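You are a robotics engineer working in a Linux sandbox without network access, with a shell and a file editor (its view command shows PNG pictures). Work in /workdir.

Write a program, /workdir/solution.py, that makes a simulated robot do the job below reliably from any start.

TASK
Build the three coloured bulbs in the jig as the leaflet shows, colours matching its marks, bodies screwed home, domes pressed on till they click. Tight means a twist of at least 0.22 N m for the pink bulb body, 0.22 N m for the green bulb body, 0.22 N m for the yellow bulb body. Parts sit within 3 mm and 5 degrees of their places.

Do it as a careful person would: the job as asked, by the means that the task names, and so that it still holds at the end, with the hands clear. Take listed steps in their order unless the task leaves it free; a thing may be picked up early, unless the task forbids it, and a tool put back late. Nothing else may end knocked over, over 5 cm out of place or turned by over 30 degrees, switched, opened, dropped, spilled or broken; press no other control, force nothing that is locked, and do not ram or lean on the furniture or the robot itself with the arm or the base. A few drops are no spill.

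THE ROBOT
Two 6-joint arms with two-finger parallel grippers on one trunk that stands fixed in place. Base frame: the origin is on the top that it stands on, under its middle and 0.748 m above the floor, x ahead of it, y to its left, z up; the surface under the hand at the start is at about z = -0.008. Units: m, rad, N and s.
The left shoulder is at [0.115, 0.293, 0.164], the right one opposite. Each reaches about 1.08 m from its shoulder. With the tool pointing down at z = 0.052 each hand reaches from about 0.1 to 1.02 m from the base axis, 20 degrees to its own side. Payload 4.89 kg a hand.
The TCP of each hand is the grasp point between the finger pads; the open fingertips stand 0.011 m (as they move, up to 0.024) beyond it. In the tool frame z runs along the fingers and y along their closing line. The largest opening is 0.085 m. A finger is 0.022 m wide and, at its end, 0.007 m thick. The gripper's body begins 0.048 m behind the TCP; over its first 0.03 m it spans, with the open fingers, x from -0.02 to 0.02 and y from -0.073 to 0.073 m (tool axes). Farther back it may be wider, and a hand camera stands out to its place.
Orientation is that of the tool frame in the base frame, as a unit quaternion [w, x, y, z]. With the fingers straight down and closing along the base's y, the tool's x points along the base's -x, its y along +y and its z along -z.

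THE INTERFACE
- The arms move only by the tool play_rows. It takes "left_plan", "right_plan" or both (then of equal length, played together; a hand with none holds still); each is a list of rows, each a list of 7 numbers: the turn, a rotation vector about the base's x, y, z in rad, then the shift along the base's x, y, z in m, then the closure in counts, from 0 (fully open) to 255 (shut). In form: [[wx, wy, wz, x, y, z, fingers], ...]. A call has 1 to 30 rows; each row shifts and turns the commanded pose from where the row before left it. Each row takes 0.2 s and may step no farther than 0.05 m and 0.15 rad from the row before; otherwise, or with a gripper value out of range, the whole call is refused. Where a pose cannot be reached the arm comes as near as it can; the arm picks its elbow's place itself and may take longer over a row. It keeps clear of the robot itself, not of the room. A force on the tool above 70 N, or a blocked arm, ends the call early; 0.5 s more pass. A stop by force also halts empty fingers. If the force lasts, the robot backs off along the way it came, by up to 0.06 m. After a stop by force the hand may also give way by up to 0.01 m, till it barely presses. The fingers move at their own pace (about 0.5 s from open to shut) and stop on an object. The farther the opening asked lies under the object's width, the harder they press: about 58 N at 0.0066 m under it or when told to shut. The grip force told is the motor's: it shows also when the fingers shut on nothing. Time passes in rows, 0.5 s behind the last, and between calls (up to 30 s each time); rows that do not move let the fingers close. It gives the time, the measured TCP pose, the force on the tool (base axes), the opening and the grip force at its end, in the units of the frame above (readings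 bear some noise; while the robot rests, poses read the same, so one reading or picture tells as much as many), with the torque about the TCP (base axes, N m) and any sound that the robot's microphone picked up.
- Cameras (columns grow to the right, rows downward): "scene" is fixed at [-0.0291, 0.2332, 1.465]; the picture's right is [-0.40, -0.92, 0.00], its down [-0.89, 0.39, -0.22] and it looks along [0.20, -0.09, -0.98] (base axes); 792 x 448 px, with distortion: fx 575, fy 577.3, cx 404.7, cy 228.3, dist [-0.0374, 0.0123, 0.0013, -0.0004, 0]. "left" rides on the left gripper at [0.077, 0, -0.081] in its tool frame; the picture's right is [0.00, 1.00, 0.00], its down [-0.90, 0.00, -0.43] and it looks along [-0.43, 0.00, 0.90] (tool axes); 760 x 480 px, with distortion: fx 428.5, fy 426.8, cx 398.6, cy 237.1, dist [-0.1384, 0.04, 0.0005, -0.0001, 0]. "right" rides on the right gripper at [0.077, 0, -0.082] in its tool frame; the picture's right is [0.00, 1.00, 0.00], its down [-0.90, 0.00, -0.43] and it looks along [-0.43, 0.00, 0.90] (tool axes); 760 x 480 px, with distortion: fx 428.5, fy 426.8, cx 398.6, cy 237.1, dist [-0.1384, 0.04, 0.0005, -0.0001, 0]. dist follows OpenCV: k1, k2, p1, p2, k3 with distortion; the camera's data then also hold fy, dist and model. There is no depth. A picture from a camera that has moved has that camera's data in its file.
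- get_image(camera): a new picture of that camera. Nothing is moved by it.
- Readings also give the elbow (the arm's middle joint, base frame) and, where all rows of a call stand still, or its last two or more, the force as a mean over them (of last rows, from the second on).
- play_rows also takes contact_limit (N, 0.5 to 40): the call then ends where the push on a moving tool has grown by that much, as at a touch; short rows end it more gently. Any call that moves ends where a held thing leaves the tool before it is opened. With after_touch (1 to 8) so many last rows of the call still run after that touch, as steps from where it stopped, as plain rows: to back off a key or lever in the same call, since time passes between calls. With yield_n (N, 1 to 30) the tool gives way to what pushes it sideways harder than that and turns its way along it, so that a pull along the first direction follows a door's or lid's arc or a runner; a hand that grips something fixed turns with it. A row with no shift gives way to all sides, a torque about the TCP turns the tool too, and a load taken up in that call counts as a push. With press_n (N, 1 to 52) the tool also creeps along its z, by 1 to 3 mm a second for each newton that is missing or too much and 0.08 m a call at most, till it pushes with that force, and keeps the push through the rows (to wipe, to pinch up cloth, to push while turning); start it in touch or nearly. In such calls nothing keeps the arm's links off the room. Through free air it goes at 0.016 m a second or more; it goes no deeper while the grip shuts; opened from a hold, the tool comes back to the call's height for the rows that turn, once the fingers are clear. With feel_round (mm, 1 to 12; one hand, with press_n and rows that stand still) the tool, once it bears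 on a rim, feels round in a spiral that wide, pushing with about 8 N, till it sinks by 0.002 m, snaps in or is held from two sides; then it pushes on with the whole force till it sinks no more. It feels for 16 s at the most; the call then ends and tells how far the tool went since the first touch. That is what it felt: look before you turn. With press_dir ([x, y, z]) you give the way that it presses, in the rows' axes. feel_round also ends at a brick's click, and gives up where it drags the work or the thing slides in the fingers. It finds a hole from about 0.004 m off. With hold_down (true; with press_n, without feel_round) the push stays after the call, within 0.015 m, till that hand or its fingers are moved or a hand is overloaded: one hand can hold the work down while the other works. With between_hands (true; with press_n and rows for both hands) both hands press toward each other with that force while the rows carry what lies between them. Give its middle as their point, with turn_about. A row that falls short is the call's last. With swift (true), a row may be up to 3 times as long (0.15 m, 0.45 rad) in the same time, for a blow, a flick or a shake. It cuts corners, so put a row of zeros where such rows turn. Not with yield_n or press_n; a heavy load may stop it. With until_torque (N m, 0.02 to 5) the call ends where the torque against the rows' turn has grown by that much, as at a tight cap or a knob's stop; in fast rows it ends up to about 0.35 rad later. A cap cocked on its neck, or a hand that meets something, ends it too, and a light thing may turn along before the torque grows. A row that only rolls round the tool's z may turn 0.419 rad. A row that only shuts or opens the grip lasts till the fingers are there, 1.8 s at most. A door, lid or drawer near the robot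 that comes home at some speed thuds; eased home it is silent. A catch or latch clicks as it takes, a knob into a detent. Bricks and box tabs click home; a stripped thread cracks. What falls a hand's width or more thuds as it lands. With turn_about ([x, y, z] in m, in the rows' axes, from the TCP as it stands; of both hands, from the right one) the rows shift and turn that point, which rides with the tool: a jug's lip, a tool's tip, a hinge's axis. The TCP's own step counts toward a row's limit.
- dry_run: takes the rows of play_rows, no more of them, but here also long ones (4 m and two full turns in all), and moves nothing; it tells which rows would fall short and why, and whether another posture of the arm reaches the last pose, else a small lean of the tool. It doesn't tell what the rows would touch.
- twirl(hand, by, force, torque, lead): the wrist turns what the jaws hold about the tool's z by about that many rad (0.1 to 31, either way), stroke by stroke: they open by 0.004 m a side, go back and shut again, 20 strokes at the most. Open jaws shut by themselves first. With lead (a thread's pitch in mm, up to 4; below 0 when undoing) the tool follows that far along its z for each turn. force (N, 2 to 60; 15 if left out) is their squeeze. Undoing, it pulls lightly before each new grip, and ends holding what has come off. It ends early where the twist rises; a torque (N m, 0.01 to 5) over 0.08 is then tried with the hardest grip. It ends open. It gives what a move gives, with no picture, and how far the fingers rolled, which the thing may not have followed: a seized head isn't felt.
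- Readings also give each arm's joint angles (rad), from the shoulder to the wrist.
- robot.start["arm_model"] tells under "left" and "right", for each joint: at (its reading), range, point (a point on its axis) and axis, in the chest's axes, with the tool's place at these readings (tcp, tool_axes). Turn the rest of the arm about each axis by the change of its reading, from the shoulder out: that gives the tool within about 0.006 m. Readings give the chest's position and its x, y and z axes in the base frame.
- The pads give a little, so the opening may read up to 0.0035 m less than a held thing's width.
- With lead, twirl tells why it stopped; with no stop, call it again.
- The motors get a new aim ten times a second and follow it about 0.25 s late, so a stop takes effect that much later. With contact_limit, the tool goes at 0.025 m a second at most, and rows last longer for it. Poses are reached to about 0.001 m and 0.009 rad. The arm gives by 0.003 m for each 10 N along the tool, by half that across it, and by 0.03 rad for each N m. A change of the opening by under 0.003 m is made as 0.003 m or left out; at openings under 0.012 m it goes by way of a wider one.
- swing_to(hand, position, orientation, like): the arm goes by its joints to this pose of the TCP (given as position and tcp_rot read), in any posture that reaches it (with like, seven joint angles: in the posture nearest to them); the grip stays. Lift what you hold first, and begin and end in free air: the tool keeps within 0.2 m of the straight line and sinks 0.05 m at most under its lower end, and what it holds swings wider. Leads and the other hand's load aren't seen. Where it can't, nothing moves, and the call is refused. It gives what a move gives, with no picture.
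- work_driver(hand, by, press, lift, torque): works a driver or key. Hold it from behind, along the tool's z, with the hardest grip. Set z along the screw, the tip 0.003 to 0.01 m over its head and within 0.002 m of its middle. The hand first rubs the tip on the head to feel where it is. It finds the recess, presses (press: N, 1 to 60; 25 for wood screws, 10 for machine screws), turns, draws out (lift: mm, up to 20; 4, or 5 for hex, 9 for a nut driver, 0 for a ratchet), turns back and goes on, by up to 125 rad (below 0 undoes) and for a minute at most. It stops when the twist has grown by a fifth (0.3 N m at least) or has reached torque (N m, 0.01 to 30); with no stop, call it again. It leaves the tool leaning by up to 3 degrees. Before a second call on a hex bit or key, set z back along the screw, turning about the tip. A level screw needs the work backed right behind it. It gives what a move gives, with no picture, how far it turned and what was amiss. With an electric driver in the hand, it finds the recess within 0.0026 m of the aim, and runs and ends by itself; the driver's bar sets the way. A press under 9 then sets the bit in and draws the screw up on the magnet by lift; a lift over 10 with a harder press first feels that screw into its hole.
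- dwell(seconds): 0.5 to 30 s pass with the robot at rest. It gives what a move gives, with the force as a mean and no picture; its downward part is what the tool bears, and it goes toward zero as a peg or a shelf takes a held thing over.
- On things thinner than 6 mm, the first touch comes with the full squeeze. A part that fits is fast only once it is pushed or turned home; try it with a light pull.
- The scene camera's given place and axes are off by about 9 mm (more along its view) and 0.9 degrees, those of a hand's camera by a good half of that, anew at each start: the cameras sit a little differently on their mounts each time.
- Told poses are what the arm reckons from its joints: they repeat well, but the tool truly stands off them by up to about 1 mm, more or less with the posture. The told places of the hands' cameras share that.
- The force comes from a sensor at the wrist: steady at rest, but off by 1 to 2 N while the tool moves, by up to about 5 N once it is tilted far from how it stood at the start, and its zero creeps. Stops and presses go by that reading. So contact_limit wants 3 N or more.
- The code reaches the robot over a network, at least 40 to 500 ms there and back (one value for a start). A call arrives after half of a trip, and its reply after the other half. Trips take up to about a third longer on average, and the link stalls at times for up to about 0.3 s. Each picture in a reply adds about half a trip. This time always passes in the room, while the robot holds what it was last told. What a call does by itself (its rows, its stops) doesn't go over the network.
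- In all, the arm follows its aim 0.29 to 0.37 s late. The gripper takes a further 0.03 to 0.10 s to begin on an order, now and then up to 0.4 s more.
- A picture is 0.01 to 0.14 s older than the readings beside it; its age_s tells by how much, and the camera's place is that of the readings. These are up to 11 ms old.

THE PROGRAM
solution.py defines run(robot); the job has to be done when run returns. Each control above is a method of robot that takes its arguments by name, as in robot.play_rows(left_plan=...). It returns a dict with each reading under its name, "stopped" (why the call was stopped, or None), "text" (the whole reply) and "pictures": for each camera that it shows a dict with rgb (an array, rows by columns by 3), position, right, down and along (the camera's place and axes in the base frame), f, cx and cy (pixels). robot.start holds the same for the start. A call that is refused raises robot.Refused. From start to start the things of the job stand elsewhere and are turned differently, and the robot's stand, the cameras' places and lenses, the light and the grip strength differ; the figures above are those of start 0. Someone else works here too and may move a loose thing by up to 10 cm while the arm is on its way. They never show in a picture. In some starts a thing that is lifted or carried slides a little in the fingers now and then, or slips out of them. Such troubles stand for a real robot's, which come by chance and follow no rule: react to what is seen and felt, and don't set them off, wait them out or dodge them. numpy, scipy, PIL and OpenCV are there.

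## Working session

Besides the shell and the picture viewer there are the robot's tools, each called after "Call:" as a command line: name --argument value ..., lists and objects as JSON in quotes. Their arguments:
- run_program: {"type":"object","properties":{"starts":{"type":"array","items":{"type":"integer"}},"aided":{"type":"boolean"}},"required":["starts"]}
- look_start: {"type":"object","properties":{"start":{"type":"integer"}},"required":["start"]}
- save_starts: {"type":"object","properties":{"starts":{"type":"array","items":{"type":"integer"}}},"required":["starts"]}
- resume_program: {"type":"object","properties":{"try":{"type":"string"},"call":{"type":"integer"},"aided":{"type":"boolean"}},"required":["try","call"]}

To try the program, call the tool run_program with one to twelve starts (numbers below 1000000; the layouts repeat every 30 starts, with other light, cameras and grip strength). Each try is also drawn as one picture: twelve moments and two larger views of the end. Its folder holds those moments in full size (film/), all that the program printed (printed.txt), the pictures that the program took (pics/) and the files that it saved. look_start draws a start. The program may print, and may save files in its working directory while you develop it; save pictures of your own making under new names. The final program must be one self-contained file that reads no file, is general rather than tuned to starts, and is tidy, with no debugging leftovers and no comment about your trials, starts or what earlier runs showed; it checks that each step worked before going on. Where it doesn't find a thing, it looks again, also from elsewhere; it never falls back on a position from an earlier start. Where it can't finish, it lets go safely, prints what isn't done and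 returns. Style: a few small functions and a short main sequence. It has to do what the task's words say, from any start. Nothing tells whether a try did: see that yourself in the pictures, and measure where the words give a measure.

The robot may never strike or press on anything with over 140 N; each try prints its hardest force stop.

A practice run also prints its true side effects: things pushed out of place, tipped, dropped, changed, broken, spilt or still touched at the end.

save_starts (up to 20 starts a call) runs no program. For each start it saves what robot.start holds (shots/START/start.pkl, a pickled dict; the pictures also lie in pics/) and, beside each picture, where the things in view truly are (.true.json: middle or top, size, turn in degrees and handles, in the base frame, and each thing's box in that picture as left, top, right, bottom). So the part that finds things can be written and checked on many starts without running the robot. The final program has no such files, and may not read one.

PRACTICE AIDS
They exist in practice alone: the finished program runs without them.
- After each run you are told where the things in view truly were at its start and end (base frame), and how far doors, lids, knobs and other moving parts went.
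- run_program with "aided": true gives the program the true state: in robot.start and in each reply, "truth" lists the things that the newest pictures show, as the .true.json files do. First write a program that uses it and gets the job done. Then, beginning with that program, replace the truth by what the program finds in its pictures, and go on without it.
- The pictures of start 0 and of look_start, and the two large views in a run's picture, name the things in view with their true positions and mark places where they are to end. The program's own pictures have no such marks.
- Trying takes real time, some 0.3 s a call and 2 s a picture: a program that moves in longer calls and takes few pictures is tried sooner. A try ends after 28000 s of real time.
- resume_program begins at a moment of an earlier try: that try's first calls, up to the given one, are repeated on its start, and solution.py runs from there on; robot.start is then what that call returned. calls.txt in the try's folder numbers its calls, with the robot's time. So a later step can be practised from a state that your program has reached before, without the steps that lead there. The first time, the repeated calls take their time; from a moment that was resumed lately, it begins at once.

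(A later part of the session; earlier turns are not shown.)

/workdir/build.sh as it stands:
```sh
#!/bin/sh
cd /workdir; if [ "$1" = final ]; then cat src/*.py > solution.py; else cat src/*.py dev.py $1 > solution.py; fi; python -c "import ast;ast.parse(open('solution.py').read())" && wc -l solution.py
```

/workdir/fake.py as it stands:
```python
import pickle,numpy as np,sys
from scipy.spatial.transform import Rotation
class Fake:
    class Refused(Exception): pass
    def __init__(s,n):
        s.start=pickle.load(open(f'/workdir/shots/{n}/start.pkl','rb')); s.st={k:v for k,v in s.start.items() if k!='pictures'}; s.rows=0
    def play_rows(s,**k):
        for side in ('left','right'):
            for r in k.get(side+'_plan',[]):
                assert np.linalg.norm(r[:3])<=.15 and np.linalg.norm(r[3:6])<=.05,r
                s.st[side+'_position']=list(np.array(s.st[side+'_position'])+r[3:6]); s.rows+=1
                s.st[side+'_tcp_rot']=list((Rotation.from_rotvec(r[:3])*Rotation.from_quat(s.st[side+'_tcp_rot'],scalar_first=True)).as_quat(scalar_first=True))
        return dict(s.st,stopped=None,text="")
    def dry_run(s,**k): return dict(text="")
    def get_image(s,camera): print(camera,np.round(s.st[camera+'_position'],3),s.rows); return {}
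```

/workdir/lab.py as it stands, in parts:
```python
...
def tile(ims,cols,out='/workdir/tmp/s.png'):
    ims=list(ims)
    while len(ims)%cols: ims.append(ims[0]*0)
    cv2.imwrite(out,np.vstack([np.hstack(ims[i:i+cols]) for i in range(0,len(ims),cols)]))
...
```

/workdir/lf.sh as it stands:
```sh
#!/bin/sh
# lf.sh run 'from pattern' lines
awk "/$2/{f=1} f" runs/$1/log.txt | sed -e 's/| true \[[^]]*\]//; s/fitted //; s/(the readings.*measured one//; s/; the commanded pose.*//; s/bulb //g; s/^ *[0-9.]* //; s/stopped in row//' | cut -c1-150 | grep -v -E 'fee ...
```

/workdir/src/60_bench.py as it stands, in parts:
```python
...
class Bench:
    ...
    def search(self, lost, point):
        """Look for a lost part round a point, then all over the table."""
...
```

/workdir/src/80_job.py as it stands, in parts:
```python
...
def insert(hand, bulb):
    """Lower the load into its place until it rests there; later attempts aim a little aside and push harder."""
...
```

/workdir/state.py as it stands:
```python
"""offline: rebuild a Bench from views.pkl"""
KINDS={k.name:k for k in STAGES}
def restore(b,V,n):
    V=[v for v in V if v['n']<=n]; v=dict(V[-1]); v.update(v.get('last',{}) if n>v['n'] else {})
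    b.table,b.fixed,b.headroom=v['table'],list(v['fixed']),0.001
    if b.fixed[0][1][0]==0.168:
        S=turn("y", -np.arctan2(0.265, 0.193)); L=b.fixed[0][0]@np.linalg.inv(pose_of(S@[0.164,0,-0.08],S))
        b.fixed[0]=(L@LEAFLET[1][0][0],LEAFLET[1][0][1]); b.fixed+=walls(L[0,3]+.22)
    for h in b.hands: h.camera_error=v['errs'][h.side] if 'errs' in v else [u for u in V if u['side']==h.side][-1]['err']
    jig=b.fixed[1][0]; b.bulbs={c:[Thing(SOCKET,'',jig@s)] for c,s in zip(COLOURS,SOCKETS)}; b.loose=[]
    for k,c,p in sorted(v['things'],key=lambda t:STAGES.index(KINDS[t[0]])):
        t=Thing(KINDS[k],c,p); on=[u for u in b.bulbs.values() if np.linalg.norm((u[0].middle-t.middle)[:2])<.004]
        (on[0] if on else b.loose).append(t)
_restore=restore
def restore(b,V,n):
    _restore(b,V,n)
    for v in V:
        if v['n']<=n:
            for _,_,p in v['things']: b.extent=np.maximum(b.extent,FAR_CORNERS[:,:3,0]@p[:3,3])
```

Call:
run_program --starts '[120,121,122,123,124,125,126,127]' --aided false

```text
start 120: the program ran to its end; ended at 1424 s after 1102 calls; force stops 0; side effects: none; picture: runs/032_start120/film.png
truly, at the start (base frame, m): bulb driver middle [0.189, 0.095, 0.019], turned -157.0 degrees; heat sink middle [0.372, 0.377, 0.0], turned 58.0 degrees; pink light disc middle [0.19, -0.172, -0.002], turned 16.0 degrees; bulb driver middle [0.333, 0.45, 0.019], turned 172.0 degrees; heat sink middle [0.51, -0.003, 0.0], turned -33.0 degrees; green light disc middle [0.307, -0.219, -0.002], turned 131.0 degrees; bulb driver middle [0.093, 0.117, 0.019], turned 167.0 degrees; heat sink middle [0.157, 0.311, 0.0], turned -154.0 degrees; yellow light disc middle [0.199, -0.325, -0.002], turned 7.0 degrees; pink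 bulb body middle [0.386, 0.06, 0.029], turned -84.0 degrees; pink bulb dome middle [0.49, -0.204, 0.013], turned 168.0 degrees; green bulb body middle [0.158, 0.029, 0.023], turned 157.0 degrees; green bulb dome middle [0.035, -0.179, 0.013], turned 176.0 degrees; yellow bulb body middle [0.492, 0.239, 0.023], turned -120.0 degrees; yellow bulb dome middle [0.414, -0.158, 0.013], turned -77.0 degrees; leaflet middle [0.661, -0.085, 0.125], turned -102.0 degrees
truly, at the end (base frame, m): heat sink middle [0.266, -0.054, 0.078], turned -3.0 degrees; bulb driver middle [0.266, -0.055, 0.067], turned 76.0 degrees; heat sink middle [0.286, 0.043, 0.078], turned -19.0 degrees; green light disc middle [0.286, 0.043, 0.091], turned 160.0 degrees; bulb driver middle [0.286, 0.043, 0.067], turned -178.0 degrees; yellow light disc middle [0.266, -0.054, 0.091], turned 67.0 degrees; pink bulb body middle [0.306, 0.142, 0.045], turned 96.0 degrees; pink bulb dome middle [0.306, 0.142, 0.097], turned -148.0 degrees; green bulb body middle [0.286, 0.044, 0.045], turned -10.0 degrees; green bulb dome middle [0.286, 0.044, 0.097], turned 104.0 degrees; yellow bulb body middle [0.266, -0.054, 0.045], turned 16.0 degrees; yellow bulb dome middle [0.266, -0.054, 0.097], turned -77.0 degrees
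The pink bulb is built.
The green bulb is built.
The yellow bulb is built.

start 121: the program ran to its end; ended at 3830 s after 3202 calls; force stops 0; side effects: none; picture: runs/032_start121/film.png
truly, at the start (base frame, m): bulb driver middle [0.531, 0.182, 0.023], turned -2.0 degrees; heat sink middle [0.216, 0.163, 0.004], turned -90.0 degrees; pink light disc middle [0.219, -0.051, 0.003], turned 107.0 degrees; bulb driver middle [0.447, 0.191, 0.023], turned 24.0 degrees; heat sink middle [0.259, 0.255, 0.004], turned -59.0 degrees; green light disc middle [0.476, -0.217, 0.003], turned -22.0 degrees; bulb driver middle [0.165, 0.089, 0.023], turned -64.0 degrees; heat sink middle [0.528, 0.118, 0.004], turned -40.0 degrees; yellow light disc middle [0.169, -0.356, 0.003], turned -44.0 degrees; pink bulb body middle [0.362, 0.189, 0.028], turned 6.0 degrees; pink bulb dome middle [0.589, -0.288, 0.018], turned -21.0 degrees; green bulb body middle [0.133, -0.009, 0.028], turned -127.0 degrees; green bulb dome middle [0.389, -0.202, 0.018], turned -99.0 degrees; yellow bulb body middle [0.476, -0.026, 0.028], turned -61.0 degrees; yellow bulb dome middle [0.322, -0.442, 0.018], turned -16.0 degrees; leaflet middle [0.704, 0.035, 0.13], turned -84.0 degrees
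truly, at the end (base frame, m): bulb driver middle [0.31, -0.101, 0.072], turned -33.0 degrees; heat sink middle [0.314, 0.1, 0.083], turned -42.0 degrees; pink light disc middle [0.219, -0.051, 0.003], turned 107.0 degrees; bulb driver middle [0.312, -0.001, 0.072], turned -7.0 degrees; heat sink middle [0.313, -0.001, 0.083], turned -168.0 degrees; green light disc middle [0.476, -0.217, 0.003], turned -22.0 degrees; bulb driver middle [0.314, 0.099, 0.072], turned -32.0 degrees; heat sink middle [0.31, -0.101, 0.083], turned -91.0 degrees; yellow light disc middle [0.169, -0.356, 0.003], turned -44.0 degrees; pink bulb body middle [0.314, 0.099, 0.05], turned 171.0 degrees; pink bulb dome middle [0.589, -0.288, 0.018], turned -21.0 degrees; green bulb body middle [0.312, -0.001, 0.05], turned -52.0 degrees; green bulb dome middle [0.389, -0.202, 0.018], turned -99.0 degrees; yellow bulb body middle [0.31, -0.101, 0.05], turned 119.0 degrees; yellow bulb dome middle [0.322, -0.442, 0.018], turned -16.0 degrees
Trying again: the heat sink does not sit right.
Trying again: the heat sink does not go in.
Trying again: the heat sink does not go in.
Trying again: the left hand did not arrive: it fell short.
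Trying again: the heat sink does not go in.
Trying again: the heat sink does not go in.
Trying again: the heat sink does not go in.
Trying again: the heat sink does not go in.
Trying again: the heat sink does not go in.
Trying again: the heat sink is not in the fingers as it should be.
Giving up the pink bulb: the heat sink could not be put on the pink bulb.
Trying again: the heat sink does not sit right.
Trying again: the heat sink does not go in.
Trying again: the heat sink does not go in.
Trying again: the heat sink does not go in.
Trying again: the heat sink does not go in.
Trying again: the heat sink does not go in.
Trying again: the heat sink does not go in.
Trying again: the heat sink does not go in.
Trying again: the heat sink does not go in.
Trying again: the heat sink does not go in.
Giving up the green bulb: the heat sink could not be put on the green bulb.
Trying again: the heat sink slipped out of the left hand.
Trying again: the heat sink does not sit right.
Giving up the yellow bulb: no heat sink is to be found for the yellow bulb.
Not done: the pink bulb lacks heat sink, light disc, bulb dome.
Not done: the green bulb lacks heat sink, light disc, bulb dome.
Not done: the yellow bulb lacks heat sink, light disc, bulb dome.

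start 122: the program ran to its end; ended at 1272 s after 1156 calls; force stops 0; side effects: none; picture: runs/032_start122/film.png
truly, at the start (base frame, m): bulb driver middle [0.096, 0.198, 0.023], turned 8.0 degrees; heat sink middle [0.384, 0.364, 0.004], turned 117.0 degrees; pink light disc middle [0.343, 0.004, 0.002], turned -103.0 degrees; bulb driver middle [0.277, 0.625, 0.023], turned -102.0 degrees; heat sink middle [0.222, 0.419, 0.004], turned 170.0 degrees; bulb driver middle [0.537, 0.481, 0.023], turned -42.0 degrees; pink bulb body middle [0.079, 0.271, 0.027], turned 46.0 degrees; pink bulb dome middle [0.382, -0.166, 0.017], turned 131.0 degrees; green bulb body middle [0.254, -0.051, 0.027], turned 102.0 degrees; green bulb dome middle [0.497, 0.164, 0.017], turned 70.0 degrees; yellow bulb body middle [0.494, 0.344, 0.027], turned 152.0 degrees; yellow bulb dome middle [0.44, -0.06, 0.017], turned 178.0 degrees; leaflet middle [0.659, 0.153, 0.129], turned -90.0 degrees
truly, at the end (base frame, m): bulb driver middle [0.286, 0.091, 0.071], turned 157.0 degrees; heat sink middle [0.286, 0.091, 0.082], turned -107.0 degrees; yellow light disc middle [0.286, 0.091, 0.095], turned -152.0 degrees; pink bulb body middle [0.288, 0.291, 0.049], turned -150.0 degrees; pink bulb dome middle [0.288, 0.291, 0.101], turned 176.0 degrees; green bulb body middle [0.287, 0.191, 0.049], turned -63.0 degrees; green bulb dome middle [0.287, 0.191, 0.101], turned 70.0 degrees; yellow bulb body middle [0.286, 0.091, 0.049], turned -73.0 degrees; yellow bulb dome middle [0.286, 0.091, 0.101], turned -152.0 degrees
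Trying again: the left arm can't follow a move.
The pink bulb is built.
The green bulb is built.
The yellow bulb is built.

start 123: the program ran to its end; ended at 1391 s after 1079 calls; force stops 0; side effects: none; picture: runs/032_start123/film.png
truly, at the start (base frame, m): bulb driver middle [0.304, 0.41, 0.024], turned 115.0 degrees; heat sink middle [0.345, 0.312, 0.005], turned 15.0 degrees; pink light disc middle [0.282, -0.387, 0.003], turned 28.0 degrees; bulb driver middle [0.203, 0.042, 0.024], turned -57.0 degrees; heat sink middle [0.221, 0.281, 0.005], turned 17.0 degrees; green light disc middle [0.467, -0.094, 0.003], turned -64.0 degrees; bulb driver middle [0.285, 0.354, 0.024], turned 84.0 degrees; heat sink middle [0.476, 0.209, 0.005], turned -40.0 degrees; yellow light disc middle [0.349, -0.146, 0.003], turned 89.0 degrees; pink bulb body middle [0.148, 0.119, 0.028], turned 174.0 degrees; pink bulb dome middle [0.325, -0.255, 0.018], turned 161.0 degrees; green bulb body middle [0.176, -0.051, 0.028], turned -163.0 degrees; green bulb dome middle [0.592, -0.241, 0.018], turned 106.0 degrees; yellow bulb body middle [0.132, 0.277, 0.028], turned -89.0 degrees; yellow bulb dome middle [0.194, -0.167, 0.018], turned -6.0 degrees; leaflet middle [0.689, 0.138, 0.13], turned -85.0 degrees
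truly, at the end (base frame, m): heat sink middle [0.306, 0.065, 0.083], turned -35.0 degrees; pink light disc middle [0.289, 0.164, 0.096], turned 58.0 degrees; bulb driver middle [0.288, 0.164, 0.072], turned -42.0 degrees; heat sink middle [0.289, 0.164, 0.083], turned 17.0 degrees; bulb driver middle [0.306, 0.065, 0.072], turned -21.0 degrees; heat sink middle [0.322, -0.033, 0.083], turned -85.0 degrees; pink bulb body middle [0.289, 0.164, 0.05], turned 9.0 degrees; pink bulb dome middle [0.289, 0.164, 0.102], turned -138.0 degrees; green bulb body middle [0.305, 0.065, 0.05], turned 16.0 degrees; yellow bulb body middle [0.322, -0.033, 0.05], turned 46.0 degrees
Trying again: the heat sink is not where it was.
The pink bulb is built.
The green bulb is built.
The yellow bulb is built.

start 124: the program ran to its end; ended at 1237 s after 1198 calls; force stops 0; side effects: none; picture: runs/032_start124/film.png
truly, at the start (base frame, m): bulb driver middle [0.149, 0.073, 0.018], turned -175.0 degrees; heat sink middle [0.398, 0.247, -0.001], turned -134.0 degrees; pink light disc middle [0.095, -0.056, -0.003], turned 117.0 degrees; bulb driver middle [0.196, 0.226, 0.018], turned -175.0 degrees; heat sink middle [0.234, 0.29, -0.001], turned -58.0 degrees; green light disc middle [0.004, -0.196, -0.003], turned 109.0 degrees; bulb driver middle [0.379, 0.171, 0.018], turned -128.0 degrees; heat sink middle [0.296, 0.453, -0.001], turned -93.0 degrees; yellow light disc middle [0.097, -0.288, -0.003], turned 39.0 degrees; pink bulb body middle [0.128, 0.144, 0.022], turned 106.0 degrees; pink bulb dome middle [0.537, -0.216, 0.012], turned -171.0 degrees; green bulb body middle [0.357, -0.114, 0.011], turned -173.0 degrees; green bulb dome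 middle [0.231, -0.172, 0.012], turned 55.0 degrees; yellow bulb body middle [0.443, -0.106, 0.022], turned 18.0 degrees; yellow bulb dome middle [0.398, -0.239, 0.012], turned -76.0 degrees; leaflet middle [0.651, 0.048, 0.124], turned -97.0 degrees
truly, at the end (base frame, m): bulb driver middle [0.276, 0.059, 0.066], turned -176.0 degrees; bulb driver middle [0.254, -0.038, 0.066], turned 170.0 degrees; heat sink middle [0.276, 0.059, 0.077], turned -73.0 degrees; green light disc middle [0.275, 0.059, 0.09], turned -10.0 degrees; heat sink middle [0.254, -0.039, 0.077], turned -107.0 degrees; yellow light disc middle [0.254, -0.038, 0.09], turned 115.0 degrees; pink bulb dome middle [0.297, 0.157, 0.096], turned -140.0 degrees; green bulb body middle [0.275, 0.059, 0.044], turned 48.0 degrees; green bulb dome middle [0.275, 0.059, 0.096], turned 70.0 degrees; yellow bulb body middle [0.254, -0.038, 0.044], turned -147.0 degrees; yellow bulb dome middle [0.254, -0.038, 0.096], turned -46.0 degrees
The pink bulb is built.
The green bulb is built.
The yellow bulb is built.

start 125: the program ran to its end; ended at 1348 s after 1189 calls; force stops 0; side effects: none; picture: runs/032_start125/film.png
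truly, at the start (base frame, m): bulb driver middle [0.518, 0.156, 0.019], turned 166.0 degrees; heat sink middle [0.291, 0.428, 0.0], turned -80.0 degrees; pink light disc middle [0.176, -0.18, -0.001], turned 71.0 degrees; bulb driver middle [0.399, 0.365, 0.019], turned -67.0 degrees; heat sink middle [0.157, 0.299, 0.0], turned -101.0 degrees; green light disc middle [0.2, -0.108, -0.001], turned -135.0 degrees; bulb driver middle [0.331, 0.267, 0.019], turned -4.0 degrees; heat sink middle [0.451, 0.29, 0.0], turned 168.0 degrees; yellow light disc middle [0.218, -0.361, -0.001], turned -33.0 degrees; pink bulb body middle [0.239, 0.004, 0.024], turned -132.0 degrees; pink bulb dome middle [0.474, -0.168, 0.014], turned 168.0 degrees; green bulb body middle [0.366, -0.141, 0.024], turned 45.0 degrees; green bulb dome middle [0.363, -0.297, 0.014], turned -166.0 degrees; yellow bulb body middle [0.189, 0.194, 0.024], turned -77.0 degrees; yellow bulb dome middle [0.486, -0.314, 0.014], turned -9.0 degrees; leaflet middle [0.678, -0.093, 0.125], turned -89.0 degrees
truly, at the end (base frame, m): bulb driver middle [0.308, 0.011, 0.067], turned 136.0 degrees; heat sink middle [0.306, -0.088, 0.078], turned -110.0 degrees; bulb driver middle [0.306, -0.088, 0.067], turned -127.0 degrees; heat sink middle [0.308, 0.011, 0.078], turned -162.0 degrees; green light disc middle [0.308, 0.011, 0.092], turned -135.0 degrees; yellow light disc middle [0.307, -0.089, 0.092], turned 43.0 degrees; pink bulb body middle [0.308, 0.111, 0.046], turned -111.0 degrees; pink bulb dome middle [0.308, 0.111, 0.098], turned -162.0 degrees; green bulb body middle [0.308, 0.011, 0.046], turned -105.0 degrees; green bulb dome middle [0.308, 0.011, 0.098], turned -120.0 degrees; yellow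 bulb body middle [0.307, -0.089, 0.046], turned 88.0 degrees; yellow bulb dome middle [0.307, -0.089, 0.098], turned 21.0 degrees
Trying again: the pink bulb body is not where it was.
The pink bulb is built.
The green bulb is built.
The yellow bulb is built.

start 126: the program ran to its end; ended at 1509 s after 1166 calls; force stops 0; side effects: none; picture: runs/032_start126/film.png
truly, at the start (base frame, m): bulb driver middle [0.288, 0.419, 0.021], turned -120.0 degrees; heat sink middle [0.151, 0.349, 0.002], turned 174.0 degrees; pink light disc middle [0.14, 0.063, 0.0], turned 89.0 degrees; bulb driver middle [0.471, 0.322, 0.021], turned 97.0 degrees; heat sink middle [0.263, 0.514, 0.002], turned -130.0 degrees; green light disc middle [0.441, -0.078, 0.0], turned -55.0 degrees; bulb driver middle [0.236, 0.392, 0.021], turned -30.0 degrees; heat sink middle [0.458, 0.478, 0.002], turned 22.0 degrees; yellow light disc middle [0.094, -0.005, 0.0], turned -63.0 degrees; pink bulb body middle [0.489, 0.009, 0.025], turned 2.0 degrees; pink bulb dome middle [0.208, -0.207, 0.015], turned 125.0 degrees; green bulb body middle [0.285, -0.116, 0.025], turned 0.0 degrees; green bulb dome middle [0.189, -0.344, 0.015], turned -9.0 degrees; yellow bulb body middle [0.145, 0.268, 0.025], turned -42.0 degrees; yellow bulb dome middle [0.175, 0.169, 0.015], turned 159.0 degrees; leaflet middle [0.665, 0.197, 0.127], turned -99.0 degrees
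truly, at the end (base frame, m): pink bulb body middle [0.309, 0.248, 0.047], turned -163.0 degrees; pink bulb dome middle [0.309, 0.248, 0.099], turned -174.0 degrees; green bulb body middle [0.299, 0.148, 0.047], turned -151.0 degrees; green bulb dome middle [0.299, 0.148, 0.099], turned 80.0 degrees; yellow bulb body middle [0.289, 0.049, 0.047], turned 107.0 degrees; yellow bulb dome middle [0.289, 0.049, 0.099], turned 145.0 degrees
The pink bulb is built.
The green bulb is built.
The yellow bulb is built.

start 127: the program ran to its end; ended at 1742 s after 1244 calls; force stops 0; side effects: none; picture: runs/032_start127/film.png
truly, at the start (base frame, m): bulb driver middle [0.025, 0.277, 0.019], turned -12.0 degrees; heat sink middle [0.446, 0.287, 0.0], turned 27.0 degrees; pink light disc middle [0.432, -0.136, -0.002], turned 96.0 degrees; bulb driver middle [0.332, 0.378, 0.019], turned 81.0 degrees; heat sink middle [0.176, 0.375, 0.0], turned 11.0 degrees; bulb driver middle [0.351, 0.493, 0.019], turned -139.0 degrees; heat sink middle [0.453, 0.061, 0.0], turned 157.0 degrees; yellow light disc middle [0.447, -0.243, -0.002], turned -147.0 degrees; pink bulb dome middle [0.278, -0.168, 0.013], turned -174.0 degrees; green bulb body middle [0.317, -0.274, 0.023], turned 2.0 degrees; green bulb dome middle [0.186, -0.207, 0.013], turned 29.0 degrees; yellow bulb body middle [0.149, 0.179, 0.023], turned 17.0 degrees; yellow bulb dome middle [0.28, -0.418, 0.013], turned 19.0 degrees; leaflet middle [0.636, -0.007, 0.125], turned -78.0 degrees
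truly, at the end (base frame, m): pink bulb body middle [0.258, 0.179, 0.045], turned 176.0 degrees; pink bulb dome middle [0.258, 0.179, 0.098], turned -144.0 degrees; green bulb body middle [0.261, 0.079, 0.045], turned -119.0 degrees; green bulb dome middle [0.261, 0.079, 0.098], turned 44.0 degrees; yellow bulb body middle [0.264, -0.021, 0.045], turned -162.0 degrees; yellow bulb dome middle [0.264, -0.021, 0.098], turned 33.0 degrees
The pink bulb is built.
The green bulb is built.
The yellow bulb is built.
```

```bash
cd /workdir && ls runs/032_start121/pics | wc -l; ls runs/032_start121/pics | sed -n 1,8p; ls runs/032_start121/pics | tail -3; grep -n get_image runs/032_start121/calls.txt | sed -n 30,85p | awk '{print $1}' | tr '\n' ' '; cat lab.py t_state.py t_plan.py; cat runs/032_start121/pics/$(ls runs/032_start121/pics | grep json | sed -n 20p)
```

```text
772
000_left.json
000_left.png
000_right.json
000_right.png
000_scene.json
000_scene.png
016_right.json
016_right.png
993_left.png
997_left.json
997_left.png
143:143 156:156 161:161 172:172 315:315 331:331 336:336 347:347 488:488 494:494 499:499 510:510 655:655 671:671 676:676 687:687 698:698 704:704 709:709 720:720 731:731 737:737 742:742 753:753 764:764 770:770 775:775 786:786 797:797 801:801 805:805 809:809 815:815 819:819 823:823 827:827 831:831 835:835 844:844 848:848 852:852 856:856 860:860 864:864 868:868 877:877 881:881 885:885 889:889 893:893 897:897 901:901 910:910 914:914 918:918 922:922 """offline helper: loads src pieces and saved pictures"""
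import glob,json,sys,time,pickle,os
exec(''.join(open(f).read() for f in sorted(glob.glob(os.environ.get('SRC','/workdir/src')+'/*.py'))))
np.set_printoptions(precision=4,suppress=True,linewidth=170)
_CAM=pose_of([0.077,0,-0.0813],Rotation.from_matrix(np.array([[0,1,0],[-.9027,0,-.4302],[-.4302,0,.9027]]).T).as_matrix())
class H:
    def __init__(s,side): s.side=side; s.camera_error=np.zeros(6)
    balls=Hand.balls
    @property
    def other(s):
        o=H('left' if s.side=='right' else 'right'); o.pose=tool_pose(o.side,PARKED); o.opening=.085; return o
def load(f,hand,opening=0.085):
    d=json.load(open(f[:-4]+'.json')); d['rgb']=cv2.imread(f)[...,::-1].copy()
    R=Rotation.from_matrix(np.transpose([d['right'],d['down'],d['along']])).as_matrix()
    hand.pose=pose_of(d['position'],R)@np.linalg.inv(_CAM); hand.opening=opening
    v=View(hand,d); v.f=f; return v
def pics(run,side='*'): return [f for f in sorted(glob.glob(f'/workdir/runs/{run}/pics/*_{side}.png'),key=lambda f:int(f.split('/')[-1].split('_')[0])) if '/000_' not in f and 'scene' not in f]
def tile(ims,cols,out='/workdir/tmp/s.png'):
    ims=list(ims)
    while len(ims)%cols: ims.append(ims[0]*0)
    cv2.imwrite(out,np.vstack([np.hstack(ims[i:i+cols]) for i in range(0,len(ims),cols)]))
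def classes(v):
    C=np.array([(180,50,255),(0,200,0),(0,230,255),(255,60,0),(20,60,110),(255,255,255)],float)
    im=np.clip(finish_table()[v.shades][...,:6].astype(float)@C,0,255).astype(np.uint8)
    im=np.maximum(im,cv2.imread(v.f)//3); m=(v.free<1).astype(np.uint8)
    im[cv2.dilate(m,np.ones((3,3)))>m]=(0,0,255); return im
def draw(v,things=(),fix=(),sc=1):
    im=cv2.imread(v.f).copy(); im=cv2.resize(im,None,fx=sc,fy=sc,interpolation=cv2.INTER_CUBIC if sc>1 else cv2.INTER_AREA)
    def dots(P,c):
        for x,y in (v.project(P)+.5)*sc-.5:
            if abs(x)<5000 and abs(y)<5000: cv2.circle(im,(int(x*16),int(y*16)),12,c,-1,cv2.LINE_AA,4)
    for t in things: dots(t.contour(v,[u for u in things if u is not t and np.linalg.norm(u.middle-t.middle)<.15])[0],(0,0,255))
    for f,p in fix: dots(to_world(p,f[0][0]),(255,255,0))
    return im
def crop(v,things,at,half=.045,n=260):
    d=np.linalg.norm(at-v.pose[:3,3]); r=v.lens['f']*half/d; sc=n/2/r; im=draw(v,things,sc=sc); c=(v.project(at)+.5)*sc-.5
    return cv2.getRectSubPix(im,(n,n),tuple(map(float,c)))
def yaw(p): return round(float(np.degrees(np.arctan2(p[1,0],p[0,0]))),1)
from t_plan import *
def at(run,n):
    b,V=bench(run,n); v=[u for u in V if u['n']<=n][-1]; h=b.hands[v['side']=='right']; p=v['pose']
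    b.reading[h.side+'_position']=p[:3,3]; b.reading[h.side+'_tcp_rot']=Rotation.from_matrix(p[:3,:3]).as_quat(scalar_first=True); b.reading[h.side+'_opening']=v['opening']; h.aim=p
    if v['load']: k,c,q=v['load']; h.load=Thing(KINDS[k],c,q.copy())
    return b,h,V
from lab import *
exec(open('state.py').read())
from fake import Fake
def bench(run,n=10**6):
    V=pickle.load(open(f'runs/{run}/views.pkl','rb')); f=Fake(0)
    for s in('left','right'):
        p=tool_pose(s,PARKED); f.start[s+'_position']=p[:3,3]; f.start[s+'_tcp_rot']=Rotation.from_matrix(p[:3,:3]).as_quat(scalar_first=True)
    b=Bench(f); restore(b,V,n); return b,V
def plan(b,t):
    t0=time.time()
    try: t,h,gr,g,o=next_pick(b,t,[])
    except Trouble as e: return print(e)
    print(t.name,t.middle,h.side,'tool z',g[:3,2],'y',g[:3,1],'rel %.0f'%np.degrees(np.arccos(-g[:3,2]@t.pose[:3,2])),'open',round(o,4),'room',h.clearance(g[None],o,ignore=[t]),'%.1fs'%(time.time()-t0))
if __name__=='__main__':
    b,V=bench(sys.argv[1])
    for t in b.loose:
        if lean(t.pose)>.1: plan(b,t)
    for u in b.bulbs.values(): del u[1:]
    for t in b.loose:
        if lean(t.pose)>.1: plan(b,t)
def views_of(run,V,sel=None):
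    err=V[-1].get('errs') or {s:[u for u in V if u['side']==s][-1]['err'] for s in('left','right')}; out=[]
    for i,(v,f) in enumerate(zip(V,pics(run))):
        if sel is None or sel(i,v):
            h=H(v['side']); h.camera_error=err[v['side']]; w=load(f,h,v['opening']); w.v=v; out.append(w)
    return out
{"position": [0.1913, 0.0037, 0.277], "right": [0.0305, 0.9995, 0.0004], "down": [0.9034, -0.0277, 0.4278], "along": [0.4276, -0.0127, -0.9038], "f": 428.5, "cx": 398.6, "cy": 237.1, "fy": 426.8, "dist": [-0.1384, 0.04, 0.0005, -0.0001, 0], "model": "radial", "age_s": 0.102}
```

```bash
cd /workdir && cat > tmp/x.py <<'E'
import sys; sys.path.insert(0,'/workdir')
from lab import *
tile([cv2.imread(glob.glob(f'runs/032_start121/pics/{n}_*.png')[0]) for n in (797,801,805,809)],2)
E
python - < tmp/x.py
cat > stop.py <<'E'

_rec=recover; _nrec=[0]
def recover(*a):
    _nrec[0]+=1
    if _nrec[0]>3: raise SystemError('stop')
    return _rec(*a)
E
./build.sh stop.py
```

```text
1654 solution.pyTraceback (most recent call last):
  File "<stdin>", line 3, in <module>
IndexError: list index out of range
```

View /workdir/tmp/s.png

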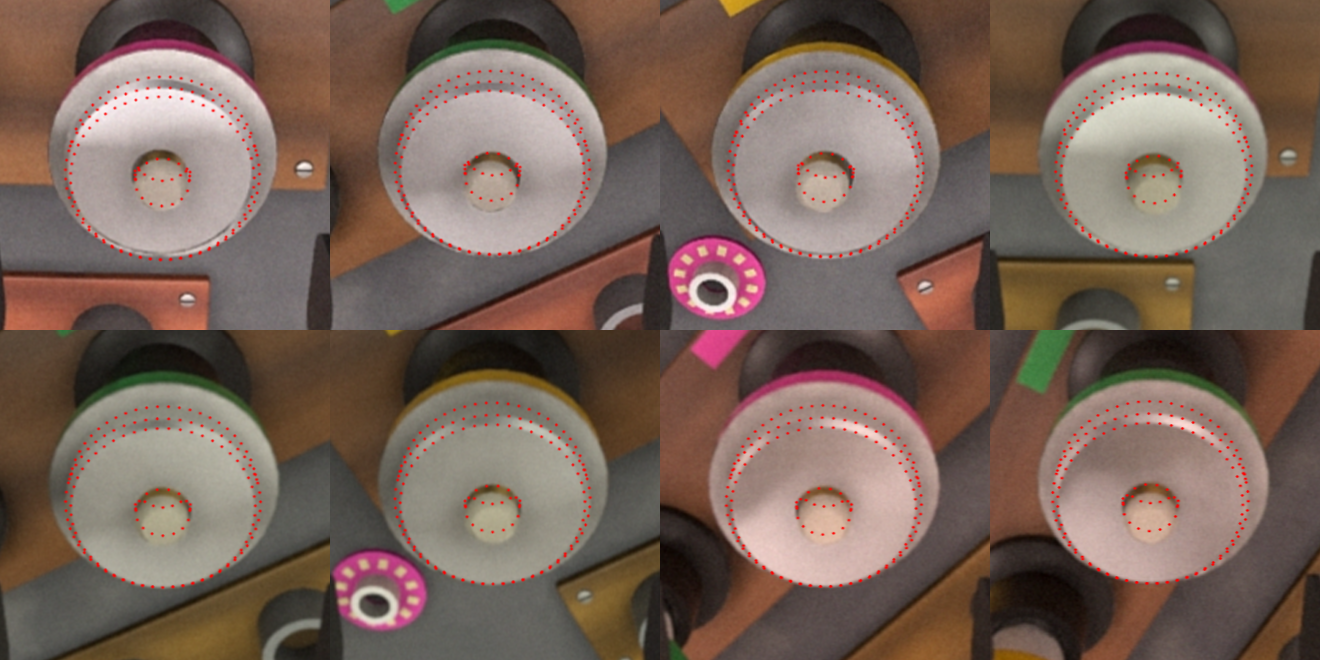

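```bash
cd /workdir && ls runs/032_start121/pics/*.png | sed 's/.*\///' | sort -n | sed -n 50,72p | tr '\n' ' '
```

```text
753_left.png 758_left.png 769_left.png 780_left.png 787_left.png 792_left.png 803_left.png 814_left.png 820_left.png 825_left.png 837_left.png 848_left.png 852_left.png 856_left.png 860_left.png 866_left.png 870_left.png 874_left.png 879_left.png 883_left.png 887_left.png 896_right.png 900_right.png 
```

Call:
run_program --starts '[121]' --aided true

```text
start 121: the program ran to its end; ended at 1602 s after 1299 calls; force stops 0; side effects: lb sink green is still touched; picture: runs/033_start121/film.png
truly, at the start (base frame, m): bulb driver middle [0.531, 0.182, 0.023], turned -2.0 degrees; heat sink middle [0.216, 0.163, 0.004], turned -90.0 degrees; pink light disc middle [0.219, -0.051, 0.003], turned 107.0 degrees; bulb driver middle [0.447, 0.191, 0.023], turned 24.0 degrees; heat sink middle [0.259, 0.255, 0.004], turned -59.0 degrees; green light disc middle [0.476, -0.217, 0.003], turned -22.0 degrees; bulb driver middle [0.165, 0.089, 0.023], turned -64.0 degrees; heat sink middle [0.528, 0.118, 0.004], turned -40.0 degrees; yellow light disc middle [0.169, -0.356, 0.003], turned -44.0 degrees; pink bulb body middle [0.362, 0.189, 0.028], turned 6.0 degrees; pink bulb dome middle [0.589, -0.288, 0.018], turned -21.0 degrees; green bulb body middle [0.133, -0.009, 0.028], turned -127.0 degrees; green bulb dome middle [0.389, -0.202, 0.018], turned -99.0 degrees; yellow bulb body middle [0.476, -0.026, 0.028], turned -61.0 degrees; yellow bulb dome middle [0.322, -0.442, 0.018], turned -16.0 degrees; leaflet middle [0.704, 0.035, 0.13], turned -84.0 degrees
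truly, at the end (base frame, m): bulb driver middle [0.31, -0.1, 0.072], turned -33.0 degrees; heat sink middle [0.316, 0.098, 0.106], turned -91.0 degrees; pink light disc middle [0.219, -0.051, 0.003], turned 107.0 degrees; bulb driver middle [0.313, -0.001, 0.072], turned -6.0 degrees; heat sink middle [0.316, 0.099, 0.121], turned -163.0 degrees; green light disc middle [0.476, -0.217, 0.003], turned -22.0 degrees; bulb driver middle [0.313, 0.1, 0.072], turned -43.0 degrees; heat sink middle [0.528, 0.118, 0.004], turned -40.0 degrees; yellow light disc middle [0.169, -0.356, 0.003], turned -44.0 degrees; pink bulb body middle [0.314, 0.099, 0.05], turned 180.0 degrees; pink bulb dome middle [0.589, -0.288, 0.018], turned -21.0 degrees; green bulb body middle [0.312, -0.001, 0.05], turned -61.0 degrees; green bulb dome middle [0.389, -0.202, 0.018], turned -99.0 degrees; yellow bulb body middle [0.31, -0.101, 0.05], turned 119.0 degrees; yellow bulb dome middle [0.322, -0.442, 0.018], turned -16.0 degrees; leaflet middle [0.704, 0.035, 0.13], turned -84.0 degrees
Trying again: the heat sink does not sit right.
Trying again: the heat sink does not go in.
Trying again: the heat sink does not go in.
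Trying again: the left hand did not arrive: it fell short.
File "solution.py", line 1653, in recover
    if _nrec[0]>3: raise SystemError('stop')
                   ^^^^^^^^^^^^^^^^^^^^^^^^^
SystemError: stop
 leaflet moved 0.0 [2, 2, 2] cpu 387 wall 1596 MB 339
```

```bash
cd /workdir && ./lf.sh 033_start121 '==== heat' 45 | cut -c1-140; grep notice_on runs/033_start121/log.txt | cut -c1-200 | head -12; echo; grep -h "check_built" runs/02[1289]*/log.txt | python -c "
import sys,re,collections,numpy as np
d=collections.defaultdict(list)
for l in sys.stdin:
    m=re.search(r'check_built (?:pink |green |yellow )?(.*) sc (\S+)',l)
    if m: d[m[1]].append(float(m[2]))
for k,v in d.items(): print(k,len(v),np.sort(v)[:8],np.median(v))"
cat > tmp/x.py <<'E'
import sys; sys.path.insert(0,'/workdir')
from lab import *
tile([cv2.imread(glob.glob(f'runs/032_start121/pics/{n}_*.png')[0]) for n in (848,852,856,860)],2)
E
python - < tmp/x.py
```

```text
c882 plan_grasp ==== heat sink [0.216 0.163 0.004] left tilt 0 open 0.068
c888 confirm heat sink sc 0.76 d [0.6, -0.4, -0.0] lean 0.0  tilt 0 err [0.6, -0.6, 0.2]
c893 confirm heat sink sc 0.80 d [0.1, -0.2, -0.0] lean 0.0  tilt 0 err [0.7, -0.8, 0.2]
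c897 close_on 0.0456 56.1
c904 check_load heat sink sc 0.60 0.60 0.61 lean 0.1 0.0456 55.2  tilt 0 err [0.6, -0.6, -0.5]
c904 seat_of pink body sc 0.86 d [-0.0, -0.1, 0.0] lean 0.0  tilt 0 err [0.7, -0.3, -0.6]
c910 feel True off [0.3, -0.0, 4.8] F [-0.6 -0.9  1.5]
c915 check_built heat sink sc 0.30 d [-0.0, -0.0, 0.4] lean 0.4  tilt 0 err [0.7, -0.2, -0.3]
c919 check_built heat sink sc 0.21 d [-0.5, -1.5, 0.2] lean 0.4  tilt 0 err [0.2, -1.7, -0.6]
c923 check_built heat sink sc 0.20 d [1.2, 0.2, 0.2] lean 0.1  tilt 0 err [2.0, 0.0, -0.5]
c927 check_built heat sink sc 0.28 d [-0.2, 1.0, 0.5] lean 0.4  tilt 0 err [0.6, 0.8, -0.3]
c927 TROUBLE in check_built : the heat sink does not sit right [] [([0.315, 0.094, 0.173], 0.0584, 0.0)]
c941 find_parts  heat sink 
c1019 find_parts  heat sink 
c1069 find_parts  heat sink 
c1069 plan_grasp ==== heat sink [0.259 0.254 0.004] right tilt 0 open 0.068
c1082 confirm heat sink sc 0.85 d [-0.6, 0.6, -0.0] lean 0.0  tilt 0 err [-0.9, -0.1, 0.2]
c1087 confirm heat sink sc 0.84 d [0.4, 0.2, -0.0] lean 0.0  tilt 0 err [-0.5, 0.1, 0.2]
c1091 close_on 0.0456 56.4
c1098 check_load heat sink sc 0.81 0.81 0.82 lean 0.7 0.0456 56.8  tilt 0 err [0.4, 0.4, -0.5]
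c1098 seat_of pink body sc 0.55 d [-0.8, -0.1, -0.0] lean 0.0  tilt 0 err [-0.0, -0.3, -0.6]
c1102 feel True off [0.1, -0.1, 7.5] F [-0.3  0.2  2. ]
c1107 check_load heat sink sc 0.81 0.81 0.81 lean 0.4 0.0456 57.0  tilt 0 err [-0.3, -0.0, -0.9]
c1107 seat_of pink body sc 0.54 d [-0.6, -0.0, -0.0] lean 0.0  tilt 0 err [0.2, -0.2, -0.6]
c1111 feel True off [0.9, -0.1, 7.6] F [0.  0.1 1.8]
c1116 check_load heat sink sc 0.81 0.81 0.81 lean 0.4 0.0452 57.0  tilt 0 err [0.0, 0.3, -0.9]
c1116 seat_of pink body sc 0.56 d [-0.7, 0.2, -0.0] lean 0.0  tilt 0 err [0.1, -0.0, -0.6]
c1120 feel True off [0.2, 0.2, 7.6] F [-0.3  0.1  2.1]
c1125 check_load heat sink sc 0.82 0.81 0.82 lean 0.4 0.0452 56.8  tilt 0 err [0.3, 0.7, -0.3]
c1125 seat_of pink body sc 0.50 d [-0.6, 0.1, -0.0] lean 0.0  tilt 0 err [0.1, -0.0, -0.6]
c1129 feel True off [0.7, 0.3, 7.7] F [-0.1 -0.2  2.7]
c1134 check_load heat sink sc 0.81 0.81 0.81 lean 0.5 0.0452 56.4  tilt 0 err [0.2, 0.1, -0.7]
c1134 seat_of pink body sc 0.52 d [-0.9, -0.1, -0.0] lean 0.0  tilt 0 err [-0.1, -0.3, -0.6]
c1138 feel True off [0.8, 0.5, 7.5] F [-0.3  0.2  2.4]
c1143 check_load heat sink sc 0.82 0.82 0.82 lean 0.5 0.0452 56.5  tilt 0 err [0.3, 0.3, -1.0]
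c1143 seat_of pink body sc 0.50 d [-0.8, -0.1, -0.0] lean 0.0  tilt 0 err [-0.0, -0.3, -0.6]
c1147 feel True off [0.7, 0.4, 7.3] F [-0.8 -0.1  2.5]
c1151 TROUBLE in insert : the heat sink does not go in [] [([0.322, 0.107, 0.149], 0.0452, 56.7)]
c1152 check_load heat sink sc 0.81 0.81 0.81 lean 0.1 0.0452 56.7  tilt 0 err [0.3, 0.0, -0.3]
c1156 check_load heat sink sc 0.80 0.80 0.80 lean 0.1 0.0452 56.7  tilt 0 err [-0.0, 0.5, -0.6]
c1162 feel True off [-0.4, -0.1, 1.9] F [-0.4  0.1  1.9]
c1166 plan_grasp ==== heat sink [0.35  0.24  0.004] left tilt 0 open 0.068
c1182 confirm heat sink sc 0.73 d [-0.0, -0.7, -0.0] lean 0.0  tilt 0 err [1.0, -0.7, 0.2]
c1187 confirm heat sink sc 0.77 d [0.3, -0.1, -0.0] lean 0.0  tilt 0 err [1.2, -0.9, 0.2]
c1191 close_on 0.044 49.0
 1143.6 c953 fitted notice_on_bulbs heat sink sc 0.16 d [0.1, -6.3, -4.5] lean 10.5 | true [0.314, 0.099, 0.083] tilt 0 err [0.9, -6.5, -5.2]
 1143.6 c953 fitted notice_on_bulbs heat sink sc 0.08 d [-0.9, -0.9, -2.1] lean 1.8 | true [0.314, 0.099, 0.083] tilt 0 err [-0.2, -1.1, 1.2]
 1143.6 c953 fitted notice_on_bulbs heat sink sc 0.06 d [3.9, 3.2, -1.5] lean 5.2 | true [0.314, 0.099, 0.083] tilt 0 err [4.6, 3.1, 9.8]
 1143.6 c953 fitted notice_on_bulbs heat sink sc 0.26 d [3.8, -3.6, -1.3] lean 12.3 | true [0.314, 0.099, 0.083] tilt 0 err [1.9, -103.5, -2.0]
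 1143.6 c953 fitted notice_on_bulbs heat sink sc 0.27 d [-0.2, -0.8, 0.2] lean 1.5 | true [0.314, 0.099, 0.083] tilt 0 err [-2.1, -100.7, 3.5]
 1143.6 c953 fitted notice_on_bulbs heat sink sc 0.21 d [0.2, -0.7, -4.9] lean 4.2 | true [0.314, 0.099, 0.083] tilt 0 err [-1.6, -100.6, 6.4]
 1143.6 c953 fitted notice_on_bulbs heat sink sc 0.30 d [1.5, -1.4, -2.2] lean 2.4 | true [0.314, 0.099, 0.083] tilt 0 err [-2.5, -201.3, -2.9]
 1143.6 c953 fitted notice_on_bulbs heat sink sc 0.23 d [2.6, -3.0, -2.8] lean 4.6 | true [0.314, 0.099, 0.083] tilt 0 err [-1.4, -202.9, 0.5]
 1143.6 c953 fitted notice_on_bulbs heat sink sc 0.26 d [0.5, 0.3, -5.1] lean 2.4 | true [0.314, 0.099, 0.083] tilt 0 err [-3.5, -199.6, 6.2]

bulb body 96 [0.74 0.75 0.75 0.75 0.75 0.76 0.76 0.77] 0.83
bulb driver 96 [0.78 0.81 0.81 0.81 0.81 0.81 0.82 0.82] 0.85
heat sink 96 [0.45 0.53 0.55 0.55 0.55 0.55 0.56 0.56] 0.64
light disc 95 [0.76 0.77 0.78 0.78 0.78 0.78 0.78 0.78] 0.85
bulb dome 190 [0.68 0.78 0.85 0.86 0.86 0.86 0.86 0.86] 0.89
```

View /workdir/tmp/s.png

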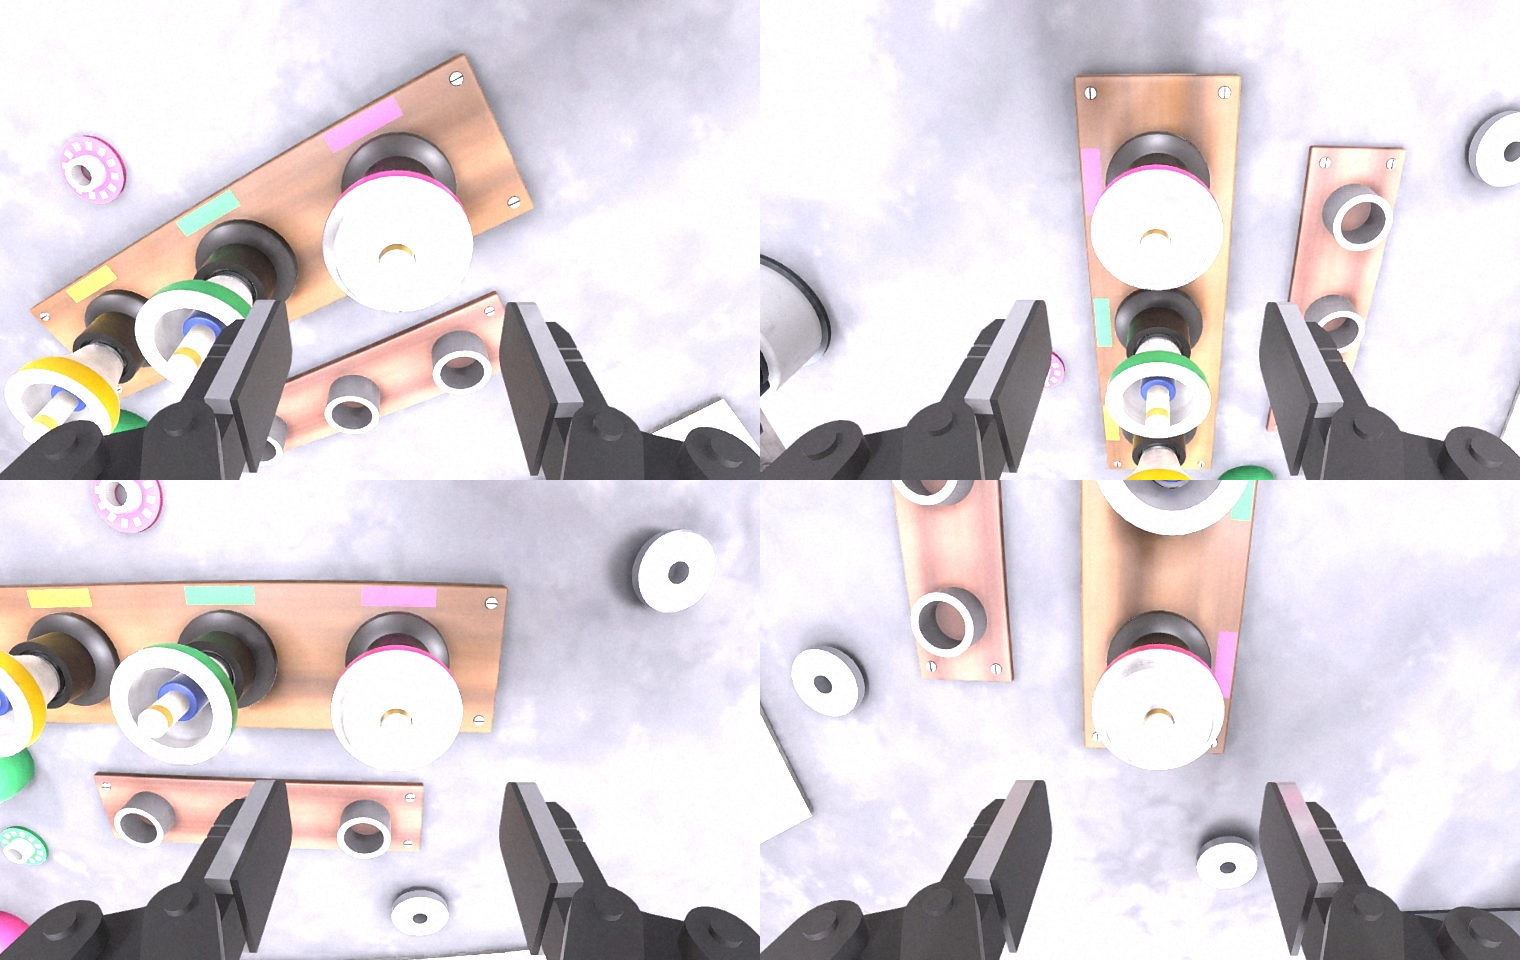

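```bash
cd /workdir && ls shots | tr '\n' ' '; ls shots/1 shots/1/pics; df -h . | tail -1; cat > t_expo.py <<'E'
import glob,cv2,numpy as np,re,sys
rows=[]
seen=set()
for d in glob.glob('shots/*')+glob.glob('runs/*'):
    n=int(re.search(r'(\d+)$',d)[1])
    if n in seen or d.startswith('runs/031'): continue
    for s in('left','right'):
        f=glob.glob(f'{d}/pics/000_{s}.png')
        if not f: continue
        seen.add(n)
        im=cv2.imread(f[0])[:300].astype(np.float32); g=im.mean(-1); med=np.median(im.reshape(-1,3),0)[::-1]
        noise=1.48*np.median(abs(g-cv2.blur(g,(5,5))))
        gs=cv2.GaussianBlur(g,(0,0),.7); g2=cv2.GaussianBlur(g,(0,0),2)
        a=np.hypot(*np.gradient(gs)); b=np.hypot(*np.gradient(g2)); m=b>np.percentile(b,99.5)
        rows.append((n,s,med.mean(),(im.min(-1)>248).mean(),np.log(med[0]/med[2]),np.log(med[1]**2/med[0]/med[2])/2,noise/med.mean(),np.percentile(a[m]/b[m],90)))
print(len(seen),'starts')
for i,name in enumerate(('bright','clipped','r/b','g','noise','sharp'),2):
    r=sorted(rows,key=lambda r:r[i]); f=lambda r:' '.join(f'{x[0]}{x[1][0]}:{x[i]:.2f}' for x in r)
    print(name,'median %.2f'%r[len(r)//2][i],'\n  lo',f(r[:6]),'\n  hi',f(r[-10:]))
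E
python - < t_expo.py
```

```text
0 1 10 11 12 13 14 15 16 17 18 19 2 20 21 22 23 24 25 26 27 28 29 3 30 32 33 34 36 39 4 41 45 47 49 5 50 53 56 58 59 6 62 63 64 7 70 79 8 9 shots/1:
pics
start.pkl

shots/1/pics:
000_left.json
000_left.png
000_left.true.json
000_right.json
000_right.png
000_right.true.json
000_scene.json
000_scene.png
000_scene.true.json
/dev/vda        252G  7.1G   75G   9% /
84 starts
bright median 77.67 
  lo 46r:48.00 39r:48.33 41r:57.33 3r:58.33 57r:58.33 38l:58.33 
  hi 52r:103.67 25l:104.33 126l:104.33 83l:105.00 85l:105.00 8r:107.67 42l:111.33 34l:117.67 58l:166.33 121l:192.00
clipped median 0.00 
  lo 3l:0.00 3r:0.00 56l:0.00 64r:0.00 39l:0.00 39r:0.00 
  hi 59r:0.01 33l:0.01 30r:0.01 42l:0.01 16l:0.01 0l:0.01 59l:0.01 2l:0.02 49l:0.02 121l:0.06
r/b median 0.05 
  lo 5r:-0.21 43l:-0.13 27r:-0.12 76l:-0.12 27l:-0.12 85l:-0.11 
  hi 41l:0.18 28r:0.18 45l:0.19 126r:0.20 127l:0.20 36r:0.21 68l:0.21 54r:0.21 56r:0.21 12r:0.29
g median -0.01 
  lo 41r:-0.09 10r:-0.09 8l:-0.09 63l:-0.08 28r:-0.08 29r:-0.08 
  hi 0r:0.06 68l:0.07 7r:0.07 17r:0.07 23l:0.08 18r:0.08 2l:0.08 56l:0.09 5r:0.09 13r:0.10
noise median 0.02 
  lo 126l:0.01 56l:0.01 61l:0.01 37l:0.01 36l:0.01 47l:0.01 
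  hi 68l:0.03 1l:0.03 10r:0.03 22l:0.03 3r:0.03 43r:0.03 58r:0.03 123l:0.04 123r:0.04 46r:0.05
sharp median 2.08 
  lo 40l:1.70 0r:1.71 60l:1.72 60r:1.73 48r:1.75 6l:1.76 
  hi 1r:2.37 5r:2.37 66r:2.40 42l:2.42 9l:2.44 20l:2.45 121r:2.46 58l:2.46 24r:2.50 4l:2.55
```

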